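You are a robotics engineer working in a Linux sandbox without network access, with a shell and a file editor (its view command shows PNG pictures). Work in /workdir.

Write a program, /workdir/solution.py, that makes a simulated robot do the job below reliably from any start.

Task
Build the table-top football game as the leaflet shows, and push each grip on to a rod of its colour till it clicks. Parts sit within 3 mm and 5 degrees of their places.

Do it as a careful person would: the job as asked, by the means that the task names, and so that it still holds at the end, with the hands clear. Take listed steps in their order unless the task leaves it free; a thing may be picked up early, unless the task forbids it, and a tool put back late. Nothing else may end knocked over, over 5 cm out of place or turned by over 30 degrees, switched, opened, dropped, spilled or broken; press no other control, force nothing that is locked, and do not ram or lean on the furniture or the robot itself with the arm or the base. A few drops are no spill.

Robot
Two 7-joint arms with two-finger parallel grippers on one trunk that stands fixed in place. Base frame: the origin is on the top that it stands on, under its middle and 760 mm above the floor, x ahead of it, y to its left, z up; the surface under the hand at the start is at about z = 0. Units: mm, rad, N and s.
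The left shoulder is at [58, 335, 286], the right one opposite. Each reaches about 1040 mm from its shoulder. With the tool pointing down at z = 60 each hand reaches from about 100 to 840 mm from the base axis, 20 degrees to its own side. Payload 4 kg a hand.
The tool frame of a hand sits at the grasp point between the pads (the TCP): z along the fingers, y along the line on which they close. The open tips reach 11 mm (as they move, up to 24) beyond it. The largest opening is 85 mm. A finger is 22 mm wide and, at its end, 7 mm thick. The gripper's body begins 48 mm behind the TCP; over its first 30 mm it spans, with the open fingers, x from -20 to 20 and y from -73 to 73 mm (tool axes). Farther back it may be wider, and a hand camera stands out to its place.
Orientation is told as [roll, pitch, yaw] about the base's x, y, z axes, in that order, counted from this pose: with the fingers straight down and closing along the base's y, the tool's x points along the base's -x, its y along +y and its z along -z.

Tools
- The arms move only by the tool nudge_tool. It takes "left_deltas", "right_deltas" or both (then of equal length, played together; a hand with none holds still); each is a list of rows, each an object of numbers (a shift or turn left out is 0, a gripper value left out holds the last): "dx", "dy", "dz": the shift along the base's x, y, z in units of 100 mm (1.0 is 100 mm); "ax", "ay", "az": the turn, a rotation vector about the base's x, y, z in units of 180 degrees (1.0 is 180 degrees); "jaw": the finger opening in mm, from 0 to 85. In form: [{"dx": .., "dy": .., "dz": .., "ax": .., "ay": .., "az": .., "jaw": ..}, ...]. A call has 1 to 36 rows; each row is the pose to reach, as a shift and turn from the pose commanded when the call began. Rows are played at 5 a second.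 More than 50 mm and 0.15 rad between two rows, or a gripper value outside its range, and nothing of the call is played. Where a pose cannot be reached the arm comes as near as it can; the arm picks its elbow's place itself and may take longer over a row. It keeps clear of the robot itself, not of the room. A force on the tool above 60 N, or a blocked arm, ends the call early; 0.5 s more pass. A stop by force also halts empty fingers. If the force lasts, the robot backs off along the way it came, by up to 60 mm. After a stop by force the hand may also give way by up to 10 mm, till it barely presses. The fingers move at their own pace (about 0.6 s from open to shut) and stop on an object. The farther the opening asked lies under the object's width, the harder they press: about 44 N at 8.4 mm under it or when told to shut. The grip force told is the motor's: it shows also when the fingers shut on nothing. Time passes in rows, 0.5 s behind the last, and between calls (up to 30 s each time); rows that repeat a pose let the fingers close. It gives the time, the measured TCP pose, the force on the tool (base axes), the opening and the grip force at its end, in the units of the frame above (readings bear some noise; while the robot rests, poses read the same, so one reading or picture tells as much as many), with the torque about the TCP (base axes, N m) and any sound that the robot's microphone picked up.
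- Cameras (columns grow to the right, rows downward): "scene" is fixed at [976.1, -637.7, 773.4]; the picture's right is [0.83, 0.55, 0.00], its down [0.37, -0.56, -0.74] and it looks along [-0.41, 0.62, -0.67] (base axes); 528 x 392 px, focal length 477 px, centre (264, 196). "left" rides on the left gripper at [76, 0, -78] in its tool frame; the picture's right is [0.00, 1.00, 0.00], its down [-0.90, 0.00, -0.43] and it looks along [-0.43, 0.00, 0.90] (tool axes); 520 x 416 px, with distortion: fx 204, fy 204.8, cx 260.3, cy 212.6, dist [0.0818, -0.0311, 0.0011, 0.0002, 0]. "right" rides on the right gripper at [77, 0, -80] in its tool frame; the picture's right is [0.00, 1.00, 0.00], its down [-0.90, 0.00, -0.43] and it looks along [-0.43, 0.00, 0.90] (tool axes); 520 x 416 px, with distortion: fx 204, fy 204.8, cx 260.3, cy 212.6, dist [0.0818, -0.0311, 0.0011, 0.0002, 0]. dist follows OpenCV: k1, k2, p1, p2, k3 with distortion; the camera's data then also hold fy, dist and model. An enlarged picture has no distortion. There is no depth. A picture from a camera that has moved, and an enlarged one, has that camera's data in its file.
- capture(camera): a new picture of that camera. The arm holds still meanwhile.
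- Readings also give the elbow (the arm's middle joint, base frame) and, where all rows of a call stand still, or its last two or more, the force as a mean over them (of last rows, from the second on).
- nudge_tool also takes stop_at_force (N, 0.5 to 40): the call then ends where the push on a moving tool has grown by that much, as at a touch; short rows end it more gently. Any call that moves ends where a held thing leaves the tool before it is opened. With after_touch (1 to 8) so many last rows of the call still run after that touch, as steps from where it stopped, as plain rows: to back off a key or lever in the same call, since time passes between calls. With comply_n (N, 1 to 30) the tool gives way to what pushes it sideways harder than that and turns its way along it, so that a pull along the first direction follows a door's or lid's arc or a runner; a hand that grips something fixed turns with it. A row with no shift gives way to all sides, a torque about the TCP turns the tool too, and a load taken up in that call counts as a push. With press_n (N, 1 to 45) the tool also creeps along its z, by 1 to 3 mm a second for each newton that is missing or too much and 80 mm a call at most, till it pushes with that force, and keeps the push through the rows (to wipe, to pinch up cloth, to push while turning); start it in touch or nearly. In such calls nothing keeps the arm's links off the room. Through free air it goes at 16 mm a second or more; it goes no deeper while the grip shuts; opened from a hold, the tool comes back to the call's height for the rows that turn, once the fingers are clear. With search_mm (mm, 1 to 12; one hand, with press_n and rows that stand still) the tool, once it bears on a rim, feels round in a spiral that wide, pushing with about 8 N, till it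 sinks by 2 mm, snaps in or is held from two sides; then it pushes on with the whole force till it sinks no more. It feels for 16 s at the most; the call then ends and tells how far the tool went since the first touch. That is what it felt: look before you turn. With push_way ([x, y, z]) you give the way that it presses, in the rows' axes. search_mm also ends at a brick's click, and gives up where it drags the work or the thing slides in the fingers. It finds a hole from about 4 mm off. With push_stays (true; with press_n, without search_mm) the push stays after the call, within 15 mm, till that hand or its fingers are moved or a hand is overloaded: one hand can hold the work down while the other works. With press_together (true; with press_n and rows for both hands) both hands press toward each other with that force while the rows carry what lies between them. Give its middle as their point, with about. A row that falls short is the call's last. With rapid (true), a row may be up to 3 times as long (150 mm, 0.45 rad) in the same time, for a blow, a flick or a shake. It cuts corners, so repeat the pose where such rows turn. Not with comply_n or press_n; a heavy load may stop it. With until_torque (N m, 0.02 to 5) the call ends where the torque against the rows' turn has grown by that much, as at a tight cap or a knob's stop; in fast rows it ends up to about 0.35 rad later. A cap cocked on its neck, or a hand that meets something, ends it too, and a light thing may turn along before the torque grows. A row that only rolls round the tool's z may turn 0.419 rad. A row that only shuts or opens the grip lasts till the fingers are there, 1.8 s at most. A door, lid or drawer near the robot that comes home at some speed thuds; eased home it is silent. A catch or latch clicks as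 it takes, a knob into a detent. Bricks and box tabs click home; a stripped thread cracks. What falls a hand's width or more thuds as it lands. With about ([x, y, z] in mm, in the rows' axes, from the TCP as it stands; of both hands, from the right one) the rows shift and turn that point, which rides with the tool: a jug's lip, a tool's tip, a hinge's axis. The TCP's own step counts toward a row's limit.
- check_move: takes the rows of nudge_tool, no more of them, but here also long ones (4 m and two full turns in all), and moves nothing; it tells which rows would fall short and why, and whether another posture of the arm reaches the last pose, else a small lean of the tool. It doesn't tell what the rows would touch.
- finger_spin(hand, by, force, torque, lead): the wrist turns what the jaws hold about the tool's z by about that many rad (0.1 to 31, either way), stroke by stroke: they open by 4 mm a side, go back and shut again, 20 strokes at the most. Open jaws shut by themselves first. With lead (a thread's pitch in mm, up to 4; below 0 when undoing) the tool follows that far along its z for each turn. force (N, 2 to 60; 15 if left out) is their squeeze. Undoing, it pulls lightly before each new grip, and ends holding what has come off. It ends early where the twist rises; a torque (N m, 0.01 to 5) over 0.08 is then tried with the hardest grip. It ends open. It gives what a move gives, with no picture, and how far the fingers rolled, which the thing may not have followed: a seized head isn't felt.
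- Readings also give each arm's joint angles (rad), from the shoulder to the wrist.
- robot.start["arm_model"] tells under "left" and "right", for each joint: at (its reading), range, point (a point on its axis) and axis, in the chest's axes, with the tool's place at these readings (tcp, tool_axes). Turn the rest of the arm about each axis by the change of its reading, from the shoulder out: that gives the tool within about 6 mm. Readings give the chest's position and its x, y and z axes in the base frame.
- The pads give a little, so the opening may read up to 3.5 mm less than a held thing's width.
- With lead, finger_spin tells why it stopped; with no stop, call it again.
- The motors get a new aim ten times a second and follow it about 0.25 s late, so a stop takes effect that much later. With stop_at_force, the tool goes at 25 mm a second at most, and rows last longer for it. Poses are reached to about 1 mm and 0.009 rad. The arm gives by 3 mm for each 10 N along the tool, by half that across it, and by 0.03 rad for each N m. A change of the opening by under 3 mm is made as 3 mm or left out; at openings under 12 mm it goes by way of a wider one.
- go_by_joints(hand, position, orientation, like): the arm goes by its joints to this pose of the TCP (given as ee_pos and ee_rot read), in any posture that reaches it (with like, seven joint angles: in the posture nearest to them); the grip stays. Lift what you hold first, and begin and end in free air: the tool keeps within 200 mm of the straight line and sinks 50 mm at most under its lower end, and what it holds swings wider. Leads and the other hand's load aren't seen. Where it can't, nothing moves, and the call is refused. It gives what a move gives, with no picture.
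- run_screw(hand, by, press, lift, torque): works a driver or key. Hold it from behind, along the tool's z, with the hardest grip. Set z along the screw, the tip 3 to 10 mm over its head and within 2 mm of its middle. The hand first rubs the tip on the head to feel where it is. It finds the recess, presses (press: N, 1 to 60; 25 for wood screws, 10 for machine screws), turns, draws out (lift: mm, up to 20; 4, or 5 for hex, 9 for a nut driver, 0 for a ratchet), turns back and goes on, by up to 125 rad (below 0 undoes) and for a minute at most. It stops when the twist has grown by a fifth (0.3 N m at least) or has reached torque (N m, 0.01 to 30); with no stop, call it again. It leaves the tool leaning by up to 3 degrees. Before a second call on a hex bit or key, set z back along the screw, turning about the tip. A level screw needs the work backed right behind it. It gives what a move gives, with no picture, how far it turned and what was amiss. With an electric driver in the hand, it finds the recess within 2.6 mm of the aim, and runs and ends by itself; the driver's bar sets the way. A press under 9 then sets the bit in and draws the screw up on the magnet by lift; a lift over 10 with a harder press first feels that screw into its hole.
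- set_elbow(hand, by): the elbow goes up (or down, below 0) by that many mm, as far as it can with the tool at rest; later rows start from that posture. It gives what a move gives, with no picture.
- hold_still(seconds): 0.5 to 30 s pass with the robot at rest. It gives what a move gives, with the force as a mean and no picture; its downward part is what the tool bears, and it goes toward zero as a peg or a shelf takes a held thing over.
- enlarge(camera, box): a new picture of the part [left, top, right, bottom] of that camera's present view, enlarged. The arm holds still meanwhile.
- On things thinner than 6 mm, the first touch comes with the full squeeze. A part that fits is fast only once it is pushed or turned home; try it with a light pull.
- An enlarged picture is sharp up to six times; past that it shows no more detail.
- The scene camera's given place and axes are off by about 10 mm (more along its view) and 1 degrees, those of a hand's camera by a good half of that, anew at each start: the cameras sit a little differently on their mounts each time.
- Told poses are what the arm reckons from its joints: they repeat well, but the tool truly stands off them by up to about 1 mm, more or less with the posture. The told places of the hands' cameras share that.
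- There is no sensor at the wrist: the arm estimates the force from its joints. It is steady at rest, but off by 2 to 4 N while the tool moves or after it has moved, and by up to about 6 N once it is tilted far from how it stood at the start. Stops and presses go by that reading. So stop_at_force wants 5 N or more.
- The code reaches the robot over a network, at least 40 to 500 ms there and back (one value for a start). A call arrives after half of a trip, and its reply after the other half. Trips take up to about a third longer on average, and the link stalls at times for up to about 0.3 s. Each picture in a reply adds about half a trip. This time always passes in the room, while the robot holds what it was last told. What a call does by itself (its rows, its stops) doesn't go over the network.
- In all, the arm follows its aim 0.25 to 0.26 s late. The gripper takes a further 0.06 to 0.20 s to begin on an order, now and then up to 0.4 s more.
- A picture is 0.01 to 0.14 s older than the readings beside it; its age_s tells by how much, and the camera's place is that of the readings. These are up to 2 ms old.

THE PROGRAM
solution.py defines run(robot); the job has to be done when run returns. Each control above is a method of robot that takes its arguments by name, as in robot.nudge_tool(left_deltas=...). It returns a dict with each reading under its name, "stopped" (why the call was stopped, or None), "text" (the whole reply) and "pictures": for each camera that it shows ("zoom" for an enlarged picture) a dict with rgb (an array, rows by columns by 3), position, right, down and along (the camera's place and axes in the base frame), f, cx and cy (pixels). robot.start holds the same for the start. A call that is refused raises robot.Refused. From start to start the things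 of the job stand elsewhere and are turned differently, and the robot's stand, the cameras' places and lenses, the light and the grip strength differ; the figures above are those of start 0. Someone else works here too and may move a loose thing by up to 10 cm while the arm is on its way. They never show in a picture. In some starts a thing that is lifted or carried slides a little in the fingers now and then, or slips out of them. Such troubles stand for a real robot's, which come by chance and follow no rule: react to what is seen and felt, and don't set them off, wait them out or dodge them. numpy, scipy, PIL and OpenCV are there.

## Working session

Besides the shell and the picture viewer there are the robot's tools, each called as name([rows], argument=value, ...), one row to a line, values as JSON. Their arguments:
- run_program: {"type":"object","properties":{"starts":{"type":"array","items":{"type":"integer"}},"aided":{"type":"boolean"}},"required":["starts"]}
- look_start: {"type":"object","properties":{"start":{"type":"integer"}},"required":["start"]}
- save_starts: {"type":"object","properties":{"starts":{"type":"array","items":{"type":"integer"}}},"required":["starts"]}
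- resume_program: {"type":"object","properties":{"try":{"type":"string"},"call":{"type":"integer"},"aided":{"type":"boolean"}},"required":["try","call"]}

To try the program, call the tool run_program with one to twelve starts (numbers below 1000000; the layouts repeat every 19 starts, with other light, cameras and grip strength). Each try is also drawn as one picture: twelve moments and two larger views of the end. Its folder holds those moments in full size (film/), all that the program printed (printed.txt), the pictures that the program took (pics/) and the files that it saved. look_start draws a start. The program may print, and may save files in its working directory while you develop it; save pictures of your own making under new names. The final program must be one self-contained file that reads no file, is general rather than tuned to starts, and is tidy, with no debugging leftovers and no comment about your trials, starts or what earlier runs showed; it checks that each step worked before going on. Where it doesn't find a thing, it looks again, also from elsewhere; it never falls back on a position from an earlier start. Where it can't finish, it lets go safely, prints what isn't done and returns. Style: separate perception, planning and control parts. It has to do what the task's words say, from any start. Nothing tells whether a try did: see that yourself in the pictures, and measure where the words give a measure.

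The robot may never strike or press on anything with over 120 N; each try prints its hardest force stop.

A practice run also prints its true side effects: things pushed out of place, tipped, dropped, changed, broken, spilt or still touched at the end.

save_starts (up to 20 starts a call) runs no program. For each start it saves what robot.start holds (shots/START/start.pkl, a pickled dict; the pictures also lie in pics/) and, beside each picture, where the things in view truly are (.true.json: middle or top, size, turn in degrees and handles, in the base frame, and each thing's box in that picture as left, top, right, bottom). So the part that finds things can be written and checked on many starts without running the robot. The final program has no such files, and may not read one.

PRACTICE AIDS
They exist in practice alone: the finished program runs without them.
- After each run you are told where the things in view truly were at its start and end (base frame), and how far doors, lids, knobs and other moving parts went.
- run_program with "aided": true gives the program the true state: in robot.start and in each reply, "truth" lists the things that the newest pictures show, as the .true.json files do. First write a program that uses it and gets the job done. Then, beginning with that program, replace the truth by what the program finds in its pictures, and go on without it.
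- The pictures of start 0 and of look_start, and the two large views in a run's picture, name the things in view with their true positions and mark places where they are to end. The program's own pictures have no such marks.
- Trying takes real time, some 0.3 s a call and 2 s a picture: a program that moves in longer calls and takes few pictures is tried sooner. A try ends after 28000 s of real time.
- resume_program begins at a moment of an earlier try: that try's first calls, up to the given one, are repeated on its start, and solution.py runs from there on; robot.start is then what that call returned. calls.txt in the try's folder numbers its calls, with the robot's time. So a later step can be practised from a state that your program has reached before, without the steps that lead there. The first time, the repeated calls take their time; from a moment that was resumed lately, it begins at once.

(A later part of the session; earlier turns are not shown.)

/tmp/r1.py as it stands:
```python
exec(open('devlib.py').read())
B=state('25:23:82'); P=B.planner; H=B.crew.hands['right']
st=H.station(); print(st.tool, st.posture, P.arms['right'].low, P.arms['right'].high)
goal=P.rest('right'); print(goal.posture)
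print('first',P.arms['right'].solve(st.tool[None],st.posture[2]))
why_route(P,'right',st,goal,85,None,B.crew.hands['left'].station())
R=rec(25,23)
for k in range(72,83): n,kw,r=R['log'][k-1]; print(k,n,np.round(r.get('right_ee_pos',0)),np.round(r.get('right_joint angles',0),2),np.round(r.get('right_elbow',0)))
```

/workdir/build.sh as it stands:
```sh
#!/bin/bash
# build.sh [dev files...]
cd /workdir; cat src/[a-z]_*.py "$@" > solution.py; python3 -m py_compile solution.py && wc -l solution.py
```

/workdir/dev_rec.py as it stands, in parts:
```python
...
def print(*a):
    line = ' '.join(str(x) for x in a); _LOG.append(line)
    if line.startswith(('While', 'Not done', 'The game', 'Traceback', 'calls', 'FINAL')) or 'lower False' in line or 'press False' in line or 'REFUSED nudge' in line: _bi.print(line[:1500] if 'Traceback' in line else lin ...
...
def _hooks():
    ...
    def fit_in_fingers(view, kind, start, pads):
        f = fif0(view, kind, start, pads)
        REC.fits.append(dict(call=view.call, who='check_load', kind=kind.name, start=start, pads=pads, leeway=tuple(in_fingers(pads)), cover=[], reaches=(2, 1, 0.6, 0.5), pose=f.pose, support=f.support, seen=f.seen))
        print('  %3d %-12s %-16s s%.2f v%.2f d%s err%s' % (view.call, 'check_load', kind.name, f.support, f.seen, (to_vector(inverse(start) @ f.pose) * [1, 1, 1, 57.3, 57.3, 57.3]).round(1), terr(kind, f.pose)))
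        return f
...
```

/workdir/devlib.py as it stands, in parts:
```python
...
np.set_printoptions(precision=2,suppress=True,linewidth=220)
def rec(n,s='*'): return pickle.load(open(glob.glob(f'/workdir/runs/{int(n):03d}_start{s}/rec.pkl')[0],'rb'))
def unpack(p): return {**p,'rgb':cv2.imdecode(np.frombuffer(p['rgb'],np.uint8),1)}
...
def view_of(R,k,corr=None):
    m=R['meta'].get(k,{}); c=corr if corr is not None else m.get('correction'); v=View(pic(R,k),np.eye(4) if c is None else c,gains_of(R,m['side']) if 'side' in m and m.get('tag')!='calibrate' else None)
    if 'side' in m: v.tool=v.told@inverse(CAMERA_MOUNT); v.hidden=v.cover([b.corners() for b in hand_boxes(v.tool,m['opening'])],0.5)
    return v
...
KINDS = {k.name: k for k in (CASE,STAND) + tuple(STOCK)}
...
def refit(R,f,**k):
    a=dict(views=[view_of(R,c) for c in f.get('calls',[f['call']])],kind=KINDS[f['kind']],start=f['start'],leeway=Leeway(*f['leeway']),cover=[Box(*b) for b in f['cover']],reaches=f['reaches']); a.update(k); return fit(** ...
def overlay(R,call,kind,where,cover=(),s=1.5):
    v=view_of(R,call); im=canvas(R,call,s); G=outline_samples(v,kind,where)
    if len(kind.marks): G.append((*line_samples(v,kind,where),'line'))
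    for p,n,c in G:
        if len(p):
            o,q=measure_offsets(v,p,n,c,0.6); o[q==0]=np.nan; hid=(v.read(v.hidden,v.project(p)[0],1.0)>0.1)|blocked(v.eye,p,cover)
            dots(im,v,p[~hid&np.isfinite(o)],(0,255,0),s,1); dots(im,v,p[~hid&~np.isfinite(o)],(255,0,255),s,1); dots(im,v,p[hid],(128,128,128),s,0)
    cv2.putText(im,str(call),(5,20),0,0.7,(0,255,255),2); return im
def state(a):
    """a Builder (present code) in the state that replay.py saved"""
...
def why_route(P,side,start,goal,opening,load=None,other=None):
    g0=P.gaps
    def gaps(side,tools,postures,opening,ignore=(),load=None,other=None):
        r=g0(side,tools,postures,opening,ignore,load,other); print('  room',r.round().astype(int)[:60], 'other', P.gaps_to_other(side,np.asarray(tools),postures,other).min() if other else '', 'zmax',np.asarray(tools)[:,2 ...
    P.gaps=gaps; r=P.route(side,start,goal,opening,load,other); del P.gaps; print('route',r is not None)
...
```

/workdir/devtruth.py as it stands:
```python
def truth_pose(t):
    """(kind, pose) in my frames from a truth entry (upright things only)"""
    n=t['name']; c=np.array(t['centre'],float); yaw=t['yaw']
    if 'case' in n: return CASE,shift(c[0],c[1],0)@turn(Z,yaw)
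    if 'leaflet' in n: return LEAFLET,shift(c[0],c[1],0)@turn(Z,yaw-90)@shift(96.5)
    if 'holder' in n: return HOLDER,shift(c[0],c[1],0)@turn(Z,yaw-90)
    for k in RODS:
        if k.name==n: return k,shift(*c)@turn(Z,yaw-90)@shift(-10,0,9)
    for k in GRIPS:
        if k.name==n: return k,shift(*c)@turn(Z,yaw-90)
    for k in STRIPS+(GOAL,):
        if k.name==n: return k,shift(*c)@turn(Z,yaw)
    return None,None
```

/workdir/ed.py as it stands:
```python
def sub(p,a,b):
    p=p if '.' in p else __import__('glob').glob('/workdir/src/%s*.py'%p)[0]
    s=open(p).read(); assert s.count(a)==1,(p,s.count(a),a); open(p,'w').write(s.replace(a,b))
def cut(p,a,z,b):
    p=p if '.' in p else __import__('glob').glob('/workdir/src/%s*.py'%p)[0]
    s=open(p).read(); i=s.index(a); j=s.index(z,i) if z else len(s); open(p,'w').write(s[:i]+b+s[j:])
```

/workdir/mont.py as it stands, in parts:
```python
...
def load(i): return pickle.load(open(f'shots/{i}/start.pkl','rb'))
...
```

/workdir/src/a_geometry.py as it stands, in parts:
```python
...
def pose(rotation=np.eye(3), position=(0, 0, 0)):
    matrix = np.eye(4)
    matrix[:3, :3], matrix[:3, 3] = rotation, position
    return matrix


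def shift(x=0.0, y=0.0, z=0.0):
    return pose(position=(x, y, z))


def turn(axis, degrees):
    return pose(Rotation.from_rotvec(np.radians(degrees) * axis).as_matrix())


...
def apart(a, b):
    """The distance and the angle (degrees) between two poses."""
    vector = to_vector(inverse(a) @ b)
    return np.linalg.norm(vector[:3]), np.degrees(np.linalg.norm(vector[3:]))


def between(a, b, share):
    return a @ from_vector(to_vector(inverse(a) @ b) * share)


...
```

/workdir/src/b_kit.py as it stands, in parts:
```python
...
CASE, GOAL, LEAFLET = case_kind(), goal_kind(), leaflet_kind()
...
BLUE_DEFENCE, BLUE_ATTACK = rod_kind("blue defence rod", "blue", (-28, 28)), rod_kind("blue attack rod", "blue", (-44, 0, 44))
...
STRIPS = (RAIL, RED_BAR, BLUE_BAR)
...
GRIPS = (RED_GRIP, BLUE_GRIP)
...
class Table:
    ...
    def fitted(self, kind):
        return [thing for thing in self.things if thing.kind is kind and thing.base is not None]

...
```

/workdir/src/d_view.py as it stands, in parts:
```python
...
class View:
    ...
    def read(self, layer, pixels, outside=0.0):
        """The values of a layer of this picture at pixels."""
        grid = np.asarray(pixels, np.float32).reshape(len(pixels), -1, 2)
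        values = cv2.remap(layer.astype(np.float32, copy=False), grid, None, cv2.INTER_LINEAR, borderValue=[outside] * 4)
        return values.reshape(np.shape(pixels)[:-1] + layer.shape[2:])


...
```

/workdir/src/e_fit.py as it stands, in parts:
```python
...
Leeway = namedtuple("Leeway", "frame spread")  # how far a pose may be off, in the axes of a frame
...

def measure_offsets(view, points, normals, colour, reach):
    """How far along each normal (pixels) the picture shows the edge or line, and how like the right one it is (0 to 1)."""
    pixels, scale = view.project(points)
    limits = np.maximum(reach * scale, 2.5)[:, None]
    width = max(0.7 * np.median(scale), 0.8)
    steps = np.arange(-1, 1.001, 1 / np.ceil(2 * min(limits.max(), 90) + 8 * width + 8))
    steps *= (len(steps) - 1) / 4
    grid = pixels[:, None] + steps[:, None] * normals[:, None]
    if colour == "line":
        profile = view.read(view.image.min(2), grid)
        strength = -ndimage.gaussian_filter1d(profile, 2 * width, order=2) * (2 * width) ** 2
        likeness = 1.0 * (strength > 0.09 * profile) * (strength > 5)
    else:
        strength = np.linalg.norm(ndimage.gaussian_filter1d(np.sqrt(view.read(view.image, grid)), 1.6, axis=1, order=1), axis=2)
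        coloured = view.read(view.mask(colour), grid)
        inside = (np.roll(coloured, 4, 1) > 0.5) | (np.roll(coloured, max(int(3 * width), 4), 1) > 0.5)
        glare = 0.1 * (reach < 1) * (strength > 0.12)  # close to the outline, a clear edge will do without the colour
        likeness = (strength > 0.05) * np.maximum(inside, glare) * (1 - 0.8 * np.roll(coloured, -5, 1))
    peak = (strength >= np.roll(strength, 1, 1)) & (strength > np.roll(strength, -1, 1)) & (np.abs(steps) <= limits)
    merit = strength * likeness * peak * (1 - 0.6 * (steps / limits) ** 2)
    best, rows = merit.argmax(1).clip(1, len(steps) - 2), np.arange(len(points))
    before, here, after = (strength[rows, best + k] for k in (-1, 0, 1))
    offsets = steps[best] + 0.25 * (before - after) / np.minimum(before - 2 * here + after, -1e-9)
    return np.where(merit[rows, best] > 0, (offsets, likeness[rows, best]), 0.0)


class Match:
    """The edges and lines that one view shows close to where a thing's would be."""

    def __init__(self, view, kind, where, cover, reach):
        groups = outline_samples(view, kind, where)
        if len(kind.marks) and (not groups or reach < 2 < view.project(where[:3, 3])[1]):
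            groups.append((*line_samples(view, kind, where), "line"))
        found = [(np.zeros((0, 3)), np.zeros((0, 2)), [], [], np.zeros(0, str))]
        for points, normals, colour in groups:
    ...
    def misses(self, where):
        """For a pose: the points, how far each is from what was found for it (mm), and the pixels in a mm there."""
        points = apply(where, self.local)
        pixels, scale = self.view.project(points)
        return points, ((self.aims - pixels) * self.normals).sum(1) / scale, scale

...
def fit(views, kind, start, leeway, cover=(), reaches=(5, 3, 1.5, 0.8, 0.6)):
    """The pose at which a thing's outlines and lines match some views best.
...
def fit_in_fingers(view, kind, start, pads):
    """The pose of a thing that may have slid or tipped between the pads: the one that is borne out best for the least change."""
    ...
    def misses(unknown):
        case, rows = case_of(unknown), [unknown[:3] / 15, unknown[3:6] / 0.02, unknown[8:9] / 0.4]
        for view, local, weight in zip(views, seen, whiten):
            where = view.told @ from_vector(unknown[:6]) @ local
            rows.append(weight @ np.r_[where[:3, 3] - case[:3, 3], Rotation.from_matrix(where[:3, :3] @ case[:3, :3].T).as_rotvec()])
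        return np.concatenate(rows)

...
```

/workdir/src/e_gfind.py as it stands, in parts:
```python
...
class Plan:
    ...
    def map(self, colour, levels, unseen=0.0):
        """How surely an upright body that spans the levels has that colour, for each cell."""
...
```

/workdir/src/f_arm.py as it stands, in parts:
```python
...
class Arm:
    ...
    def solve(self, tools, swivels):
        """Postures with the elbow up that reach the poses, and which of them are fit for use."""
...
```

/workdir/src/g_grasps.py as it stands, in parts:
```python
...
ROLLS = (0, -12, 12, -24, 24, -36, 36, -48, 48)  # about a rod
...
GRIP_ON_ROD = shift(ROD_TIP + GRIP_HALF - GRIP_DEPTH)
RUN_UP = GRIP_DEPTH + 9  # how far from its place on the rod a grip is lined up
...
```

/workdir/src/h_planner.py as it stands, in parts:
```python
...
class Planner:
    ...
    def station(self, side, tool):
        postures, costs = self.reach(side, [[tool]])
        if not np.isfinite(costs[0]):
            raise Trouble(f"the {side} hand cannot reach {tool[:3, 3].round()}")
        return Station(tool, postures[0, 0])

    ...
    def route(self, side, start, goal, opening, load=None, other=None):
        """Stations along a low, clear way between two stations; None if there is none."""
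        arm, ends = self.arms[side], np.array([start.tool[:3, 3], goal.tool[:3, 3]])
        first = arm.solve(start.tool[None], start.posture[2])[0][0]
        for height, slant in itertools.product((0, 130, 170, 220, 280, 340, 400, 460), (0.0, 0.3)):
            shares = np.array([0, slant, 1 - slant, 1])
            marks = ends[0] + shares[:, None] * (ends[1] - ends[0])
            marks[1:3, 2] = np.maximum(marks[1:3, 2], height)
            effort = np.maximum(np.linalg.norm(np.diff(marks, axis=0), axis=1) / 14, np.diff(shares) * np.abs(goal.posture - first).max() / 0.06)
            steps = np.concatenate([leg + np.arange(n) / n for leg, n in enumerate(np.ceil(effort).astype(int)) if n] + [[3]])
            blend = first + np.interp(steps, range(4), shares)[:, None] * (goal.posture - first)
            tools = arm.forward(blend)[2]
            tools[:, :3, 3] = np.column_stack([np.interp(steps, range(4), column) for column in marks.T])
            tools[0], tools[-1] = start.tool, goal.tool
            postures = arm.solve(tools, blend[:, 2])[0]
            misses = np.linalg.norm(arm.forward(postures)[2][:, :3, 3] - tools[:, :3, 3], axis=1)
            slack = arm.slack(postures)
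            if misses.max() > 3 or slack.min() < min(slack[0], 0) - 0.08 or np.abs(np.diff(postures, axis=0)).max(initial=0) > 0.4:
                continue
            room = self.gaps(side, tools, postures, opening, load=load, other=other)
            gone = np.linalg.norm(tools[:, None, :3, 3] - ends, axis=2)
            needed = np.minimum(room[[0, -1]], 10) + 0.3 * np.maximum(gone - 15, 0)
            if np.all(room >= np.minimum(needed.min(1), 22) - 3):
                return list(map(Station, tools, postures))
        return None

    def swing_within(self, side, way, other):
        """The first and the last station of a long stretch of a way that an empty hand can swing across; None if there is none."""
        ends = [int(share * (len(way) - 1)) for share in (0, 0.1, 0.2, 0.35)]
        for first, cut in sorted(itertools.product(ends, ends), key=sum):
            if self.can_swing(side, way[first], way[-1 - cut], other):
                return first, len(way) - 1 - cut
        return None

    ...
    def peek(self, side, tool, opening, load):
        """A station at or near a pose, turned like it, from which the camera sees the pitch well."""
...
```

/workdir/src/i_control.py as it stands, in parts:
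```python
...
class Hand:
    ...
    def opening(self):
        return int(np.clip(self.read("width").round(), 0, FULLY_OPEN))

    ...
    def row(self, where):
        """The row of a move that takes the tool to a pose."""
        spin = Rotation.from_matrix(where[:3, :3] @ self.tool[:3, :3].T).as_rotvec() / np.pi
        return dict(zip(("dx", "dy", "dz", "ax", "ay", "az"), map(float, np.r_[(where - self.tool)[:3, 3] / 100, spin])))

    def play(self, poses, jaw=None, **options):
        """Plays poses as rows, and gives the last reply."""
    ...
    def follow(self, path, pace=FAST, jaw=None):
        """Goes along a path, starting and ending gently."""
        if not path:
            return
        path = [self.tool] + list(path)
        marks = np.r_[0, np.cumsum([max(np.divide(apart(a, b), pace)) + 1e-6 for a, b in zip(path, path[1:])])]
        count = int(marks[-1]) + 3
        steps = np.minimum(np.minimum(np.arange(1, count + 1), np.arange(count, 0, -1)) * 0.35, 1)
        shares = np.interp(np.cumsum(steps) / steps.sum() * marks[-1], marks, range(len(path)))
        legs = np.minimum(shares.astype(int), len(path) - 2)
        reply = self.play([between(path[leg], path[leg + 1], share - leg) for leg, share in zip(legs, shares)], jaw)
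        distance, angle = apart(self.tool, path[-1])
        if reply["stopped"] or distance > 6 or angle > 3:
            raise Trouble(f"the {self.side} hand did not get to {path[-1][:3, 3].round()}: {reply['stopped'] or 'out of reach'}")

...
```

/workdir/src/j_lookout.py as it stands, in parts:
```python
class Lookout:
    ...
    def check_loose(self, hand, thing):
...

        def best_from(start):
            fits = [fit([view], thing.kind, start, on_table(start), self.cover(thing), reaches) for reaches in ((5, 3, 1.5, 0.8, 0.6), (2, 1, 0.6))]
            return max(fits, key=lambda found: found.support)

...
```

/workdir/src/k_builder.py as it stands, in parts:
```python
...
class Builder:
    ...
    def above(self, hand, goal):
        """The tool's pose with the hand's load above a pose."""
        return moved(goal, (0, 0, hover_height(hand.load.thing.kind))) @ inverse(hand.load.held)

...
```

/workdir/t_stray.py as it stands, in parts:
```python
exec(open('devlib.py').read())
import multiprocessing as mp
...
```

```bash
cd /workdir; export OMP_NUM_THREADS=1; cat > /tmp/r5.py <<'E'
exec(open('devlib.py').read())
src=open('src/e_fit.py').read(); i=src.index('def measure_offsets'); j=src.index('class Match')
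def variant(p):
    ns=dict(globals()); exec(src[i:j].replace('np.sqrt(view.read(view.image, grid))','(view.read(view.image, grid)/100)**%f*5/%f'%(p,p)),ns); return ns['measure_offsets']
V={p:variant(p) for p in (0.5,1,1.5,2.2)}; rows=[]; holes=[]
for d in sorted(glob.glob('runs/02[35]_start*')):
    R=pickle.load(open(d+'/rec.pkl','rb')); last=-9; out=[]
    for f in R['fits']:
        if f['who']!='check_load' or 'pads' not in f or KINDS[f['kind']] not in STRIPS: continue
        first=f['call']-last>8; last=f['call']
        if not first: continue
        kind=KINDS[f['kind']]; v=view_of(R,f['call']); row=[]; hr=[]; sup=[]
        for p,fn in V.items():
            measure_offsets=fn
            g=fit([v],kind,f['start'],Leeway(f['pads'],(1.5,0.4,0.1,0.01,0.005,0.01)),(),(1.2,0.8,0.6))
            m=Match(v,kind,g.pose,(),1.0); _,miss,scale=m.misses(g.pose); ok=m.likeness>0.5
            long=ok&(np.abs(m.local[:,0])<kind.size[0]/2-15)
            l,r=long&(m.local[:,1]>0),long&(m.local[:,1]<0)
            hole=ok&(m.local[:,2]>5.9)&(np.abs(m.local[:,1])<3.1)&(np.abs(m.local[:,0])<kind.size[0]/2-3)
            row.append((np.median(miss[l])+np.median(miss[r]))/2 if l.any() and r.any() else np.nan); hr.append(np.mean(miss[hole]) if hole.any() else np.nan); sup.append(g.support)
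        rows.append(row+hr+sup)
rows=np.array(rows); print(np.nanmean(rows,0)); print(np.nanstd(rows,0)); print(np.nanmin(rows,0))
E
python3 /tmp/r5.py
```

```text
[-0.09 -0.07 -0.05 -0.02 -0.18 -0.09 -0.05  0.    0.71  0.74  0.75  0.75]
[0.15 0.13 0.11 0.11 0.32 0.29 0.27 0.24 0.1  0.11 0.12 0.12]
[-0.44 -0.4  -0.41 -0.39 -0.9  -0.82 -0.72 -0.69  0.5   0.52  0.51  0.5 ]
```

```bash
cd /workdir; export OMP_NUM_THREADS=1; cp -r src bak/src_e; cat > /tmp/r6.py <<'E'
exec(open('devlib.py').read())
import multiprocessing as mp
src=open('src/e_fit.py').read(); i=src.index('def measure_offsets'); j=src.index('class Match')
def variant(p):
    s=src[i:j]
    if p:
        s=s.replace("        likeness = 1.0 * (strength > 0.09","        sharp = strength\n        likeness = 1.0 * (strength > 0.09")
        s=s.replace("        coloured = view","        sharp = np.linalg.norm(ndimage.gaussian_filter1d(view.read(view.image, grid)**%f, 1.6, axis=1, order=1), axis=2)\n        coloured = view"%p)
        s=s.replace("(strength >= np.roll(strength, 1, 1)) & (strength > np.roll(strength, -1, 1))","(sharp >= np.roll(sharp, 1, 1)) & (sharp > np.roll(sharp, -1, 1))").replace("(strength[rows, best + k]","(sharp[rows, best + k]")
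    ns=dict(globals()); exec(s,ns); return ns['measure_offsets']
V={p:variant(p) for p in (0,1.2,2.2)}
def job(d):
    global measure_offsets
    R=pickle.load(open(d+'/rec.pkl','rb')); out=[]; last=-9
    for f in R['fits']:
        kind=KINDS[f['kind']]
        if kind is CASE or f['support']<0.5: continue
        if f['who']=='check_load':
            first=f['call']-last>8; last=f['call']
            if not first: continue
        T=[truth_pose(t)[1] for t in R['log'][f['call']-1][2].get('truth',[]) if truth_pose(t)[0] is kind]
        if not T or (f['who']=='best_from' and (len(f['reaches'])==3 or kind in GRIPS and f['support']<0.85)): continue
        t=min(T,key=lambda t:np.linalg.norm(t[:3,3]-f['pose'][:3,3])); row=[]
        for fn in V.values():
            measure_offsets=fn
            g=fit_in_fingers(view_of(R,f['call']),kind,f['start'],f['pads']) if f['who']=='check_load' else refit(R,f)
            e=(g.pose-t)[:3,3]; row.append((g.support,np.hypot(*e[:2]),e[2]))
        out.append(((f['who'],kind.name.split()[-1]),row))
    return out
with mp.Pool(2) as P: A=sum(P.map(job,sorted(glob.glob('runs/02[35]_start*')),1),[])
for key in sorted({k for k,_ in A}):
    r=np.array([x for k,x in A if k==key]); print('%-18s'%' '.join(key),len(r),'sup',r[:,:,0].mean(0),'min',r[:,:,0].min(0),'xy',r[:,:,1].mean(0),'z',r[:,:,2].mean(0),'zsd',r[:,:,2].std(0),'zmin',r[:,:,2].min(0))
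E
time python3 /tmp/r6.py
```

```text
best_from bar      15 sup [0.75 0.9  0.93] min [0.64 0.8  0.82] xy [1.06 1.04 1.06] z [ 0.09 -0.24 -0.47] zsd [0.25 0.19 0.23] zmin [-0.52 -0.61 -0.78]
best_from goal     16 sup [0.77 0.76 0.73] min [0.51 0.5  0.48] xy [1.03 1.03 1.03] z [-0.45 -0.46 -0.48] zsd [0.17 0.17 0.17] zmin [-0.67 -0.69 -0.68]
best_from grip     39 sup [0.91 0.91 0.91] min [0.86 0.79 0.81] xy [1.22 1.22 1.21] z [-0.02  0.12  0.24] zsd [0.32 0.31 0.35] zmin [-0.62 -0.5  -0.52]
best_from rail     13 sup [0.65 0.66 0.66] min [0.53 0.5  0.42] xy [1.37 1.32 1.25] z [-0.31 -0.21 -0.14] zsd [0.19 0.19 0.19] zmin [-0.55 -0.48 -0.38]
best_from rod      24 sup [0.73 0.72 0.66] min [0.58 0.61 0.53] xy [1.44 1.42 1.42] z [-0.02 -0.11 -0.18] zsd [0.13 0.12 0.11] zmin [-0.36 -0.4  -0.41]
check_load bar     21 sup [0.79 0.84 0.84] min [0.56 0.57 0.54] xy [1.1  0.87 0.75] z [-0.8  -0.51 -0.72] zsd [1.34 0.77 0.81] zmin [-5.33 -2.1  -3.03]
check_load goal    17 sup [0.73 0.72 0.71] min [0.53 0.5  0.48] xy [1.08 1.07 1.07] z [0.48 0.48 0.46] zsd [0.44 0.44 0.44] zmin [-0.77 -0.78 -0.79]
check_load grip    55 sup [0.89 0.89 0.89] min [0.68 0.68 0.68] xy [1.37 1.39 1.4 ] z [0.19 0.29 0.35] zsd [0.45 0.44 0.46] zmin [-0.87 -0.72 -0.8 ]
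check_load rail    20 sup [0.73 0.72 0.72] min [0.58 0.62 0.61] xy [1.04 1.04 1.05] z [-1.29 -0.98 -0.74] zsd [1.26 1.26 1.19] zmin [-4.56 -3.13 -3.31]
check_load rod     36 sup [0.73 0.74 0.74] min [0.51 0.58 0.58] xy [1.47 1.48 1.47] z [-0.58 -0.52 -0.4 ] zsd [0.58 0.54 0.42] zmin [-1.51 -1.77 -1.4 ]
check_loose bar    6 sup [0.83 0.94 0.96] min [0.72 0.88 0.94] xy [0.82 0.7  0.69] z [-0.25 -0.39 -0.45] zsd [0.13 0.09 0.13] zmin [-0.48 -0.5  -0.63]
check_loose goal   13 sup [0.71 0.71 0.69] min [0.49 0.49 0.49] xy [1.56 1.56 1.56] z [-0.53 -0.55 -0.56] zsd [0.37 0.38 0.38] zmin [-1.24 -1.27 -1.29]
check_loose grip   37 sup [0.76 0.76 0.76] min [0.51 0.51 0.52] xy [1.76 1.77 1.77] z [-0.23 -0.14 -0.01] zsd [0.45 0.41 0.41] zmin [-1.22 -0.87 -0.82]
check_loose rail   9 sup [0.67 0.67 0.65] min [0.59 0.54 0.48] xy [1.15 1.1  0.96] z [-0.29 -0.2  -0.12] zsd [0.13 0.12 0.14] zmin [-0.49 -0.39 -0.36]
check_loose rod    12 sup [0.77 0.74 0.69] min [0.73 0.63 0.53] xy [1.42 1.36 1.3 ] z [-0.02 -0.11 -0.16] zsd [0.13 0.1  0.07] zmin [-0.31 -0.31 -0.28]
check_rod rod      273 sup [0.72 0.72 0.69] min [0.5  0.29 0.22] xy [1.3  1.31 1.34] z [0.34 0.32 0.29] zsd [0.45 0.45 0.44] zmin [-1.34 -1.34 -1.34]
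sits bar           18 sup [0.75 0.84 0.86] min [0.57 0.65 0.71] xy [1.09 1.07 1.04] z [ 0.23  0.03 -0.24] zsd [0.46 0.38 0.25] zmin [-0.67 -0.55 -0.63]
sits goal          18 sup [0.86 0.82 0.76] min [0.67 0.65 0.54] xy [0.96 0.96 0.96] z [-0.31 -0.32 -0.34] zsd [0.28 0.28 0.28] zmin [-1.07 -1.09 -1.12]
sits rail          18 sup [0.76 0.76 0.76] min [0.59 0.61 0.63] xy [1.42 1.38 1.37] z [0.28 0.2  0.13] zsd [0.32 0.32 0.33] zmin [-0.27 -0.36 -0.5 ]
sits rod           12 sup [0.77 0.75 0.72] min [0.68 0.71 0.61] xy [1.92 1.88 1.83] z [0.05 0.03 0.05] zsd [0.36 0.35 0.34] zmin [-0.52 -0.53 -0.49]
real	3m14.449s
user	5m45.041s
sys	0m2.899s
```

```bash
cd /workdir; export OMP_NUM_THREADS=1; python3 - <<'E'
from ed import *
sub('e_fit','''        strength = -ndimage.gaussian_filter1d(profile, 2 * width, order=2) * (2 * width) ** 2
''','''        strength = sharpness = -ndimage.gaussian_filter1d(profile, 2 * width, order=2) * (2 * width) ** 2
''')
sub('e_fit','''        strength = np.linalg.norm(ndimage.gaussian_filter1d(np.sqrt(view.read(view.image, grid)), 1.6, axis=1, order=1), axis=2)
''','''        profile = view.read(view.image, grid)  # its root brings out edges in the shade, but shifts each to its dark side
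        strength, sharpness = (np.linalg.norm(ndimage.gaussian_filter1d(profile ** power, 1.6, axis=1, order=1), axis=2) for power in (0.5, 1.2))
''')
sub('e_fit','(strength >= np.roll(strength, 1, 1)) & (strength > np.roll(strength, -1, 1))','(sharpness >= np.roll(sharpness, 1, 1)) & (sharpness > np.roll(sharpness, -1, 1))')
sub('e_fit','(strength[rows, best + k]','(sharpness[rows, best + k]')
sub('h_planner','''        """Stations along a low, clear way between two stations; None if there is none."""
''','''        """Stations along a low way with ample room between two stations, or else the widest narrow one; None if there is none."""
''')
sub('h_planner','''        first = arm.solve(start.tool[None], start.posture[2])[0][0]
''','''        first, narrow = arm.solve(start.tool[None], start.posture[2])[0][0], []
''')
cut('h_planner','''            needed = np.minimum(room[[0, -1]], 10)''','''    def swing_within''','''            wanted = np.minimum((np.minimum(room[[0, -1]], 10) + 0.3 * np.maximum(gone - 15, 0)).min(1), 22)
            if np.all(room >= wanted - 3):
                return list(map(Station, tools, postures))
            if np.all(room >= np.minimum(wanted, 10) - 3):
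                narrow.append(((wanted - room).max(), list(map(Station, tools, postures))))
        return min(narrow, key=lambda entry: entry[0])[1] if narrow else None

''')
sub('i_control','''        distance, angle = apart(self.tool, path[-1])
        if reply["stopped"] or distance > 6 or angle > 3:
''','''        if not reply["stopped"] and 3 < apart(self.tool, path[-1])[0] < 20:  # it had been held back from its aim when it set out
            reply = self.play([between(self.tool, path[-1], share) for share in (0.5, 1.0)])
        distance, angle = apart(self.tool, path[-1])
        if reply["stopped"] or distance > 6 or angle > 3:
''')
E
python3 /tmp/r1.py 2>&1 | grep "^route"; cat > /tmp/r7.py <<'E'
exec(open('devlib.py').read())
B=state('25:34:486'); P=B.planner; H=B.crew.hands['left']; st=H.station(); print(st.tool,st.posture,H.load and H.load.thing.kind.name)
goal=pose(st.tool[:3,:3],(396,-320,158))
R=rec(25,34)
for k in range(482,490): n,kw,r=R['log'][k-1]; print(k,n,np.round(r.get('left_ee_pos',0)),np.round(r.get('left_ee_rot',0),2),np.round(r.get('left_joint angles',0),2))
print([(t.kind.name,t.pose[:3,3].round()) for t in B.table.things if t.base is None])
E
python3 /tmp/r7.py
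```

```text
route True
saved at 486
[[   0.6    -0.79    0.13  304.8 ]
 [  -0.77   -0.62   -0.16 -399.25]
 [   0.21   -0.     -0.98   28.47]
 [   0.      0.      0.      1.  ]] [ 1.21  1.3  -0.3   0.52  0.39  1.16 -0.48] blue grip
482 go_by_joints [ 455. -219.  163.] [0.   0.19 2.34] [ 0.8   0.89 -0.38  1.01  0.37  1.11 -0.35]
483 go_by_joints [ 291. -384.  121.] [0.   0.21 2.25] [ 1.21  1.14 -0.31  0.59  0.39  1.25 -0.52]
484 enlarge 0 0 0
485 nudge_tool [ 304. -400.   29.] [0.   0.21 2.24] [ 1.22  1.3  -0.3   0.51  0.39  1.16 -0.49]
486 nudge_tool [ 305. -400.   29.] [0.   0.21 2.24] [ 1.21  1.3  -0.3   0.52  0.39  1.16 -0.48]
487 nudge_tool [ 304. -400.   74.] [0.   0.21 2.24] [ 1.22  1.26 -0.3   0.46  0.38  1.25 -0.47]
488 enlarge 0 0 0
489 nudge_tool [ 305. -400.   38.] [0.   0.2  2.24] [ 1.22  1.31 -0.29  0.46  0.38  1.22 -0.48]
[('case', array([ 496., -389.,   -0.])), ('leaflet', array([ 372., -232.,   -1.])), ('blue grip', array([ 308., -403.,    8.])), ('rod holder', array([ 190., -551.,   -1.]))]
```

```bash
cd /workdir; export OMP_NUM_THREADS=1; cat > /tmp/r8.py <<'E'
exec(open('devlib.py').read())
B=state('25:34:487'); P=B.planner; H=B.crew.hands['left']; st=H.station(); print(st.tool,st.posture)
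rod=B.table.fitted(BLUE_ATTACK)[0]
for roll in ROLLS:
    t=B.above(H,rod.pose@shift(RUN_UP)@GRIP_ON_ROD@turn(X,roll))
    try: s=P.peek('left',t,H.opening(),H.load)
    except Trouble as e: print(roll,e); continue
    print(roll,t[:3,3],s.tool[:3,3],s.posture)
    if np.linalg.norm(s.tool[:3,3]-(396,-320,158))<3: why_route(P,'left',st,s,H.opening(),H.load,B.crew.hands['right'].station())
E
python3 /tmp/r8.py
```

```text
saved at 487
[[   0.6    -0.79    0.13  304.8 ]
 [  -0.77   -0.62   -0.16 -399.25]
 [   0.21   -0.     -0.98   73.47]
 [   0.      0.      0.      1.  ]] [ 1.22  1.26 -0.3   0.46  0.38  1.25 -0.47]
0 [ 362.24 -297.12  114.64] [ 418.81 -297.45  114.51] [ 0.97  1.05 -0.3   0.82  0.36  1.12 -0.44]
-12 [ 359.23 -300.1   114.19] [ 387.78 -272.09  159.19] [ 1.08  0.97 -0.3   0.86  0.55  1.28 -0.58]
12 [ 365.25 -294.13  114.19] [ 365.35 -294.23  159.19] [ 0.92  0.89 -0.3   1.04  0.11  0.98 -0.37]
-24 [ 356.34 -302.96  112.87] [ 384.89 -274.95  157.87] [ 1.19  1.08 -0.3   0.7   0.73  1.47 -0.62]
24 [ 368.13 -291.27  112.87] [ 396.35 -319.82  157.75] [ 0.82  0.97 -0.3   0.92 -0.14  0.98 -0.15]
  room [12 11 11 11 13 18 24 31 38 58 60 60] other 104.21826560437532 zmax 158.0
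  room [12 11 11 11 11 13 18 24 30 36 54 60 60 60] other 104.21826560437532 zmax 158.0
  room [12 11 11 12 18 29 35 35 36 36 54 60 60 60] other 104.21826560437532 zmax 158.0
  room [12 11 11 12 19 29 41 60 60 60 60 60 60 60 60 60] other 104.21826560437532 zmax 170.0
route True
-36 the left hand has no view of the pitch
36 [ 370.75 -288.66  110.74] [ 370.52 -345.33  155.61] [ 0.79  1.   -0.3   0.98 -0.42  0.91  0.02]
-48 the left hand has no view of the pitch
48 [ 373.   -286.42  107.88] [ 429.33 -343.42  152.63] [ 0.67  1.15 -0.3   0.79 -0.64  1.06  0.21]
```

```bash
cd /workdir; ./build.sh
```

```text
2320 solution.py
```

run_program(starts=[42,31,19])

```text
start 42: the program ran to its end; ended at 1392 s after 546 calls; force stops 0; side effects: none; picture: runs/026_start42/film.png
truly, at the start (base frame, mm): football game case middle [495.0, -389.0, 41.0], turned 45.0 degrees; red defence rod middle [186.0, -572.0, 34.0], turned 51.0 degrees; blue attack rod middle [228.0, -489.0, 34.0], turned -129.0 degrees; red attack rod middle [158.0, -607.0, 34.0], turned 51.0 degrees; blue defence rod middle [199.0, -524.0, 34.0], turned -129.0 degrees; goal middle [584.0, -3.0, 21.0], turned 45.0 degrees; side rail middle [693.0, -258.0, 6.0], turned 132.0 degrees; red end bar middle [776.0, -200.0, 6.0], turned 126.0 degrees; goal middle [652.0, 30.0, 21.0], turned 52.0 degrees; side rail middle [689.0, -195.0, 6.0], turned 135.0 degrees; blue end bar middle [828.0, -152.0, 6.0], turned 140.0 degrees; red grip middle [597.0, -528.0, 8.0], turned 37.0 degrees; blue grip middle [270.0, -436.0, 8.0], turned -135.0 degrees; red grip middle [535.0, -572.0, 8.0], turned 25.0 degrees; blue grip middle [396.0, -311.0, 8.0], turned -102.0 degrees; football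 game leaflet middle [308.0, -169.0, 133.0], turned 44.0 degrees
truly, at the end (base frame, mm): football game case middle [506.0, -423.0, 41.0], turned 30.0 degrees; red defence rod middle [431.0, -473.0, 40.0], turned 30.0 degrees; blue attack rod middle [474.0, -427.0, 40.0], turned -150.0 degrees; red attack rod middle [533.0, -409.0, 40.0], turned 30.0 degrees; blue defence rod middle [581.0, -373.0, 40.0], turned -150.0 degrees; goal middle [374.0, -500.0, 33.0], turned -150.0 degrees; side rail middle [546.0, -492.0, 60.0], turned 30.0 degrees; red end bar middle [383.0, -496.0, 72.0], turned 120.0 degrees; goal middle [638.0, -345.0, 33.0], turned 31.0 degrees; side rail middle [465.0, -355.0, 60.0], turned 30.0 degrees; blue end bar middle [629.0, -351.0, 72.0], turned 120.0 degrees; red grip middle [575.0, -99.0, 8.0], turned 31.0 degrees; blue grip middle [270.0, -436.0, 8.0], turned -135.0 degrees; red grip middle [498.0, 75.0, 8.0], turned -45.0 degrees; blue grip middle [423.0, 151.0, 8.0], turned 135.0 degrees; football game leaflet middle [322.0, -255.0, 133.0], turned 22.0 degrees
While fitting the goal: the fingers did not get hold of the goal.
While fitting the blue end bar: the left hand has no clear way to [569. -19. 118.].
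While pushing a grip on to the red defence rod: the left arm was stopped: stopped (left hand): the arm was blocked; the commanded pose is now the measured one.
While pushing a grip on to the red defence rod: the left arm was stopped: stopped (right hand): the arm was blocked (upper arm on something outside); the commanded pose is now the measured one.
While pushing a grip on to the red defence rod: the right hand has no clear way to [ 215. -767.  380.].
While looking over the table: the right hand has no clear way to [ 215. -767.  380.].
While looking over the table: the right hand has no clear way to [ 215. -767.  380.].
While looking over the table: the right hand has no clear way to [ 215. -767.  380.].
While looking over the table: the right hand has no clear way to [ 215. -767.  380.].
Not done: pushing a grip on to the red defence rod; pushing a grip on to the red attack rod; pushing a grip on to the blue defence rod; pushing a grip on to the blue attack rod; centring the rods.

start 31: the program ran to its end; ended at 1056 s after 480 calls; force stops 0; side effects: none; picture: runs/026_start31/film.png
truly, at the start (base frame, mm): football game case middle [495.0, -318.0, 41.0], turned 45.0 degrees; red defence rod middle [258.0, -591.0, 34.0], turned 35.0 degrees; blue attack rod middle [320.0, -522.0, 34.0], turned -145.0 degrees; red attack rod middle [221.0, -616.0, 34.0], turned 35.0 degrees; blue defence rod middle [283.0, -548.0, 34.0], turned -145.0 degrees; goal middle [596.0, 67.0, 21.0], turned 47.0 degrees; side rail middle [644.0, -177.0, 6.0], turned 133.0 degrees; red end bar middle [796.0, -136.0, 6.0], turned 130.0 degrees; goal middle [717.0, 60.0, 21.0], turned 35.0 degrees; side rail middle [628.0, -51.0, 6.0], turned 132.0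 degrees; blue end bar middle [842.0, -65.0, 6.0], turned 141.0 degrees; red grip middle [524.0, -470.0, 8.0], turned 32.0 degrees; blue grip middle [278.0, -362.0, 8.0], turned -133.0 degrees; red grip middle [478.0, -511.0, 8.0], turned 52.0 degrees; blue grip middle [330.0, -290.0, 8.0], turned -165.0 degrees; football game leaflet middle [307.0, -91.0, 133.0], turned 47.0 degrees
truly, at the end (base frame, mm): football game case middle [495.0, -319.0, 41.0], turned 45.0 degrees; red defence rod middle [439.0, -390.0, 40.0], turned 45.0 degrees; blue attack rod middle [467.0, -333.0, 40.0], turned -135.0 degrees; red attack rod middle [523.0, -306.0, 40.0], turned 45.0 degrees; blue defence rod middle [552.0, -248.0, 40.0], turned -135.0 degrees; goal middle [387.0, -427.0, 33.0], turned -135.0 degrees; side rail middle [439.0, -262.0, 60.0], turned 45.0 degrees; red end bar middle [394.0, -421.0, 72.0], turned -45.0 degrees; goal middle [603.0, -211.0, 33.0], turned 45.0 degrees; side rail middle [552.0, -376.0, 60.0], turned 45.0 degrees; blue end bar middle [597.0, -218.0, 72.0], turned 135.0 degrees; red grip middle [606.0, -388.0, 49.0], turned 45.0 degrees; blue grip middle [385.0, -250.0, 49.0], turned -135.0 degrees; red grip middle [522.0, -472.0, 49.0], turned 45.0 degrees; blue grip middle [469.0, -165.0, 49.0], turned -135.0 degrees; rod holder middle [271.0, -570.0, 23.0], turned 35.0 degrees
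While fitting the blue end bar: the fingers did not get hold of the blue end bar.
The game is built.

start 19: the program ran to its end; ended at 1049 s after 443 calls; force stops 0; side effects: none; picture: runs/026_start19/film.png
truly, at the start (base frame, mm): football game case middle [525.0, 25.0, 41.0], turned 90.0 degrees; red defence rod middle [443.0, -338.0, 34.0], turned 96.0 degrees; blue attack rod middle [414.0, -251.0, 34.0], turned -84.0 degrees; red attack rod middle [447.0, -383.0, 34.0], turned 96.0 degrees; blue defence rod middle [418.0, -296.0, 34.0], turned -84.0 degrees; goal middle [334.0, 385.0, 21.0], turned 104.0 degrees; side rail middle [684.0, 91.0, 6.0], turned -74.0 degrees; red end bar middle [599.0, 367.0, 6.0], turned 174.0 degrees; goal middle [438.0, 404.0, 21.0], turned 79.0 degrees; side rail middle [530.0, 311.0, 6.0], turned 178.0 degrees; blue end bar middle [607.0, 428.0, 6.0], turned -171.0 degrees; red grip middle [700.0, -101.0, 8.0], turned 97.0 degrees; blue grip middle [403.0, -161.0, 8.0], turned -83.0 degrees; red grip middle [668.0, -196.0, 8.0], turned 80.0 degrees; blue grip middle [371.0, -40.0, 8.0], turned -79.0 degrees; football game leaflet middle [235.0, 35.0, 133.0], turned 89.0 degrees
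truly, at the end (base frame, mm): football game case middle [525.0, 25.0, 41.0], turned 90.0 degrees; red defence rod middle [535.0, -65.0, 40.0], turned 90.0 degrees; blue attack rod middle [515.0, -5.0, 40.0], turned -90.0 degrees; red attack rod middle [535.0, 55.0, 40.0], turned 90.0 degrees; blue defence rod middle [515.0, 115.0, 40.0], turned -90.0 degrees; goal middle [525.0, 178.0, 33.0], turned 90.0 degrees; side rail middle [445.0, 25.0, 60.0], turned -90.0 degrees; red end bar middle [525.0, -118.0, 72.0], turned -180.0 degrees; goal middle [525.0, -128.0, 33.0], turned -90.0 degrees; side rail middle [605.0, 25.0, 60.0], turned 90.0 degrees; blue end bar middle [525.0, 168.0, 72.0], turned -180.0 degrees; red grip middle [652.0, -65.0, 49.0], turned 90.0 degrees; blue grip middle [398.0, 115.0, 49.0], turned -90.0 degrees; red grip middle [652.0, 54.0, 49.0], turned 90.0 degrees; blue grip middle [398.0, -5.0, 49.0], turned -90.0 degrees
While fitting the goal: the fingers did not get hold of the goal.
The game is built.
```

```bash
cd /workdir; ls runs/026_start42 runs/026_start42/pics | head -30; wc runs/026_start42/calls.txt; grep -n -i "stop\|block" runs/026_start42/calls.txt | grep -v stop_at_force | cut -c1-250; tail -n 150 runs/026_start42/calls.txt | cut -c1-170 | grep -v enlarge | head -100
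```

```text
runs/026_start42:
calls.txt
film
film.png
pics
printed.txt
solution.py

runs/026_start42/pics:
000_left.json
000_left.png
000_right.json
000_right.png
000_scene.json
000_scene.png
007_scene.json
007_scene.png
010_zoom.json
010_zoom.png
015_zoom.json
015_zoom.png
018_zoom.json
018_zoom.png
020_zoom.json
020_zoom.png
025_zoom.json
025_zoom.png
031_zoom.json
031_zoom.png
034_zoom.json
  546  2184 12341 runs/026_start42/calls.txt
397 1029.8 s nudge_tool
399 1032.0 s nudge_tool
401 1034.1 s nudge_tool
402 1035.7 s nudge_tool
404 1037.6 s nudge_tool
405 1039.2 s nudge_tool
406 1041.2 s nudge_tool
407 1043.0 s nudge_tool
409 1050.6 s go_by_joints
411 1064.5 s go_by_joints
413 1069.6 s nudge_tool
414 1071.0 s nudge_tool
415 1072.9 s nudge_tool
416 1075.6 s nudge_tool
419 1078.9 s nudge_tool
421 1081.2 s nudge_tool
422 1087.1 s go_by_joints
423 1093.2 s go_by_joints
424 1095.0 s nudge_tool
426 1097.3 s nudge_tool
427 1098.6 s nudge_tool
428 1099.7 s nudge_tool
429 1101.8 s nudge_tool
430 1103.1 s nudge_tool
431 1106.6 s go_by_joints
432 1106.8 s capture
433 1110.8 s go_by_joints
435 1114.0 s go_by_joints
437 1117.1 s go_by_joints
439 1119.8 s go_by_joints
441 1124.0 s go_by_joints
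443 1129.8 s go_by_joints
444 1135.8 s go_by_joints
446 1139.0 s go_by_joints
448 1141.9 s go_by_joints
450 1151.4 s go_by_joints
451 1153.8 s go_by_joints
453 1156.7 s go_by_joints
455 1158.9 s go_by_joints
457 1161.9 s go_by_joints
459 1165.3 s go_by_joints
460 1174.7 s go_by_joints
462 1178.1 s go_by_joints
464 1181.3 s go_by_joints
466 1184.7 s go_by_joints
468 1195.4 s go_by_joints
469 1202.8 s go_by_joints
471 1216.4 s go_by_joints
473 1221.4 s nudge_tool
474 1222.5 s nudge_tool
475 1224.5 s nudge_tool
476 1226.9 s nudge_tool
479 1229.5 s nudge_tool
481 1231.9 s nudge_tool
482 1237.7 s go_by_joints
483 1240.8 s nudge_tool
484 1241.9 s nudge_tool
485 1246.3 s go_by_joints
486 1247.8 s nudge_tool
488 1250.2 s nudge_tool
489 1251.5 s nudge_tool
490 1253.1 s nudge_tool
491 1255.2 s nudge_tool
492 1256.7 s nudge_tool
493 1260.2 s go_by_joints
494 1260.4 s capture
495 1263.6 s go_by_joints
497 1266.9 s go_by_joints
499 1269.7 s go_by_joints
501 1272.7 s go_by_joints
503 1276.7 s go_by_joints
505 1280.5 s go_by_joints
506 1286.8 s go_by_joints
508 1290.5 s go_by_joints
510 1293.1 s go_by_joints
512 1303.2 s go_by_joints
513 1306.2 s go_by_joints
515 1308.7 s go_by_joints
517 1311.5 s go_by_joints
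519 1314.8 s go_by_joints
521 1318.5 s go_by_joints
522 1326.1 s go_by_joints
524 1328.4 s go_by_joints
525 1329.9 s nudge_tool
527 1332.1 s nudge_tool
528 1333.8 s go_by_joints
530 1336.1 s go_by_joints
532 1349.5 s go_by_joints
533 1357.8 s go_by_joints
535 1369.0 s go_by_joints
537 1374.0 s nudge_tool
538 1375.4 s nudge_tool
539 1377.9 s nudge_tool
540 1383.6 s nudge_tool
542 1385.9 s nudge_tool
543 1387.2 s nudge_tool
544 1388.8 s nudge_tool
545 1391.0 s nudge_tool
546 1392.3 s nudge_tool
```

View /workdir/runs/026_start42/film.png

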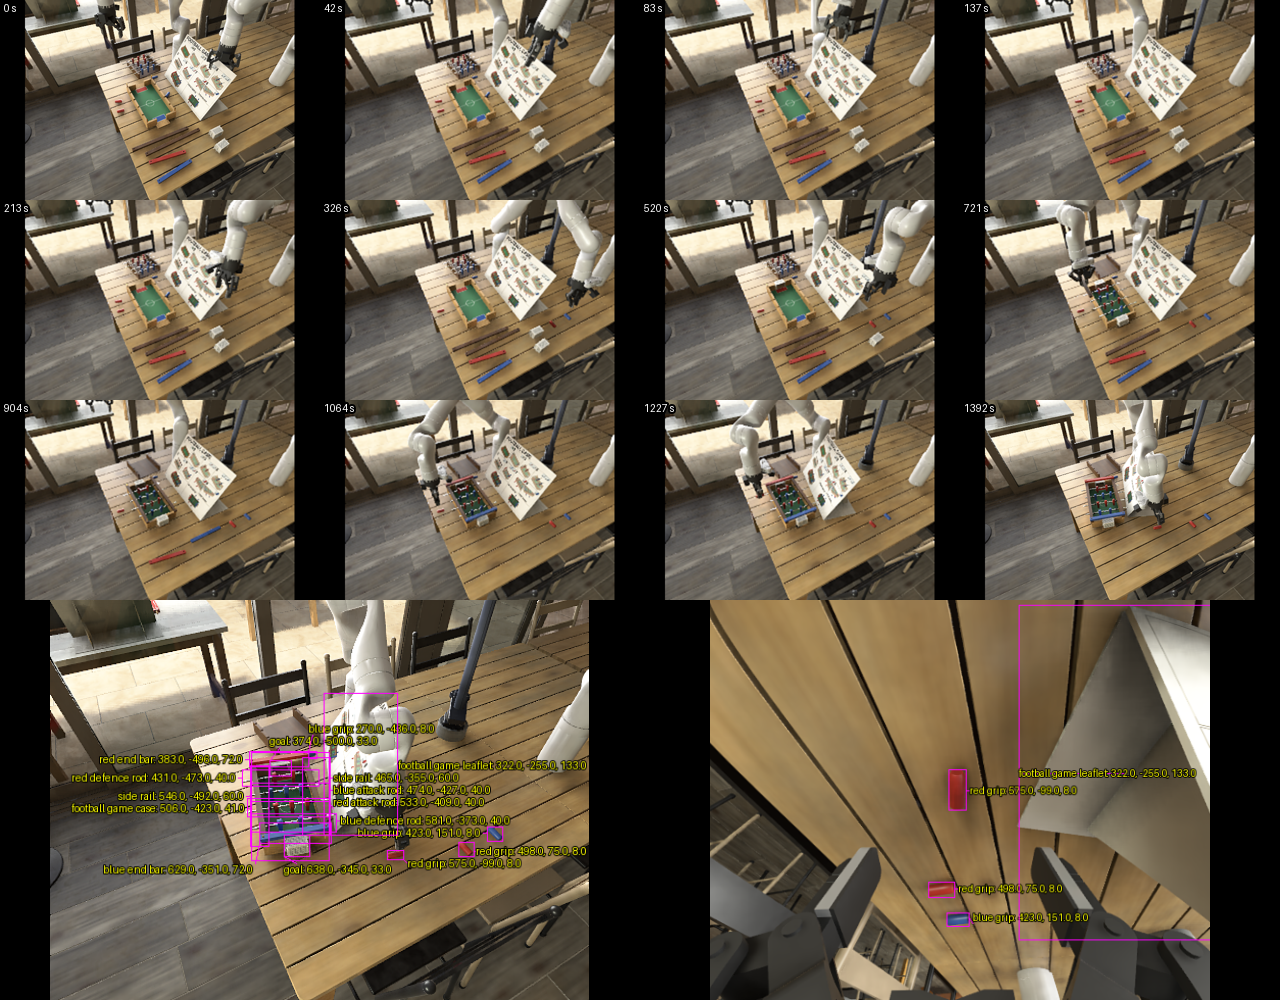

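```bash
cd /workdir; ./build.sh devtruth.py dev_rec.py
```

```text
2431 solution.py
```

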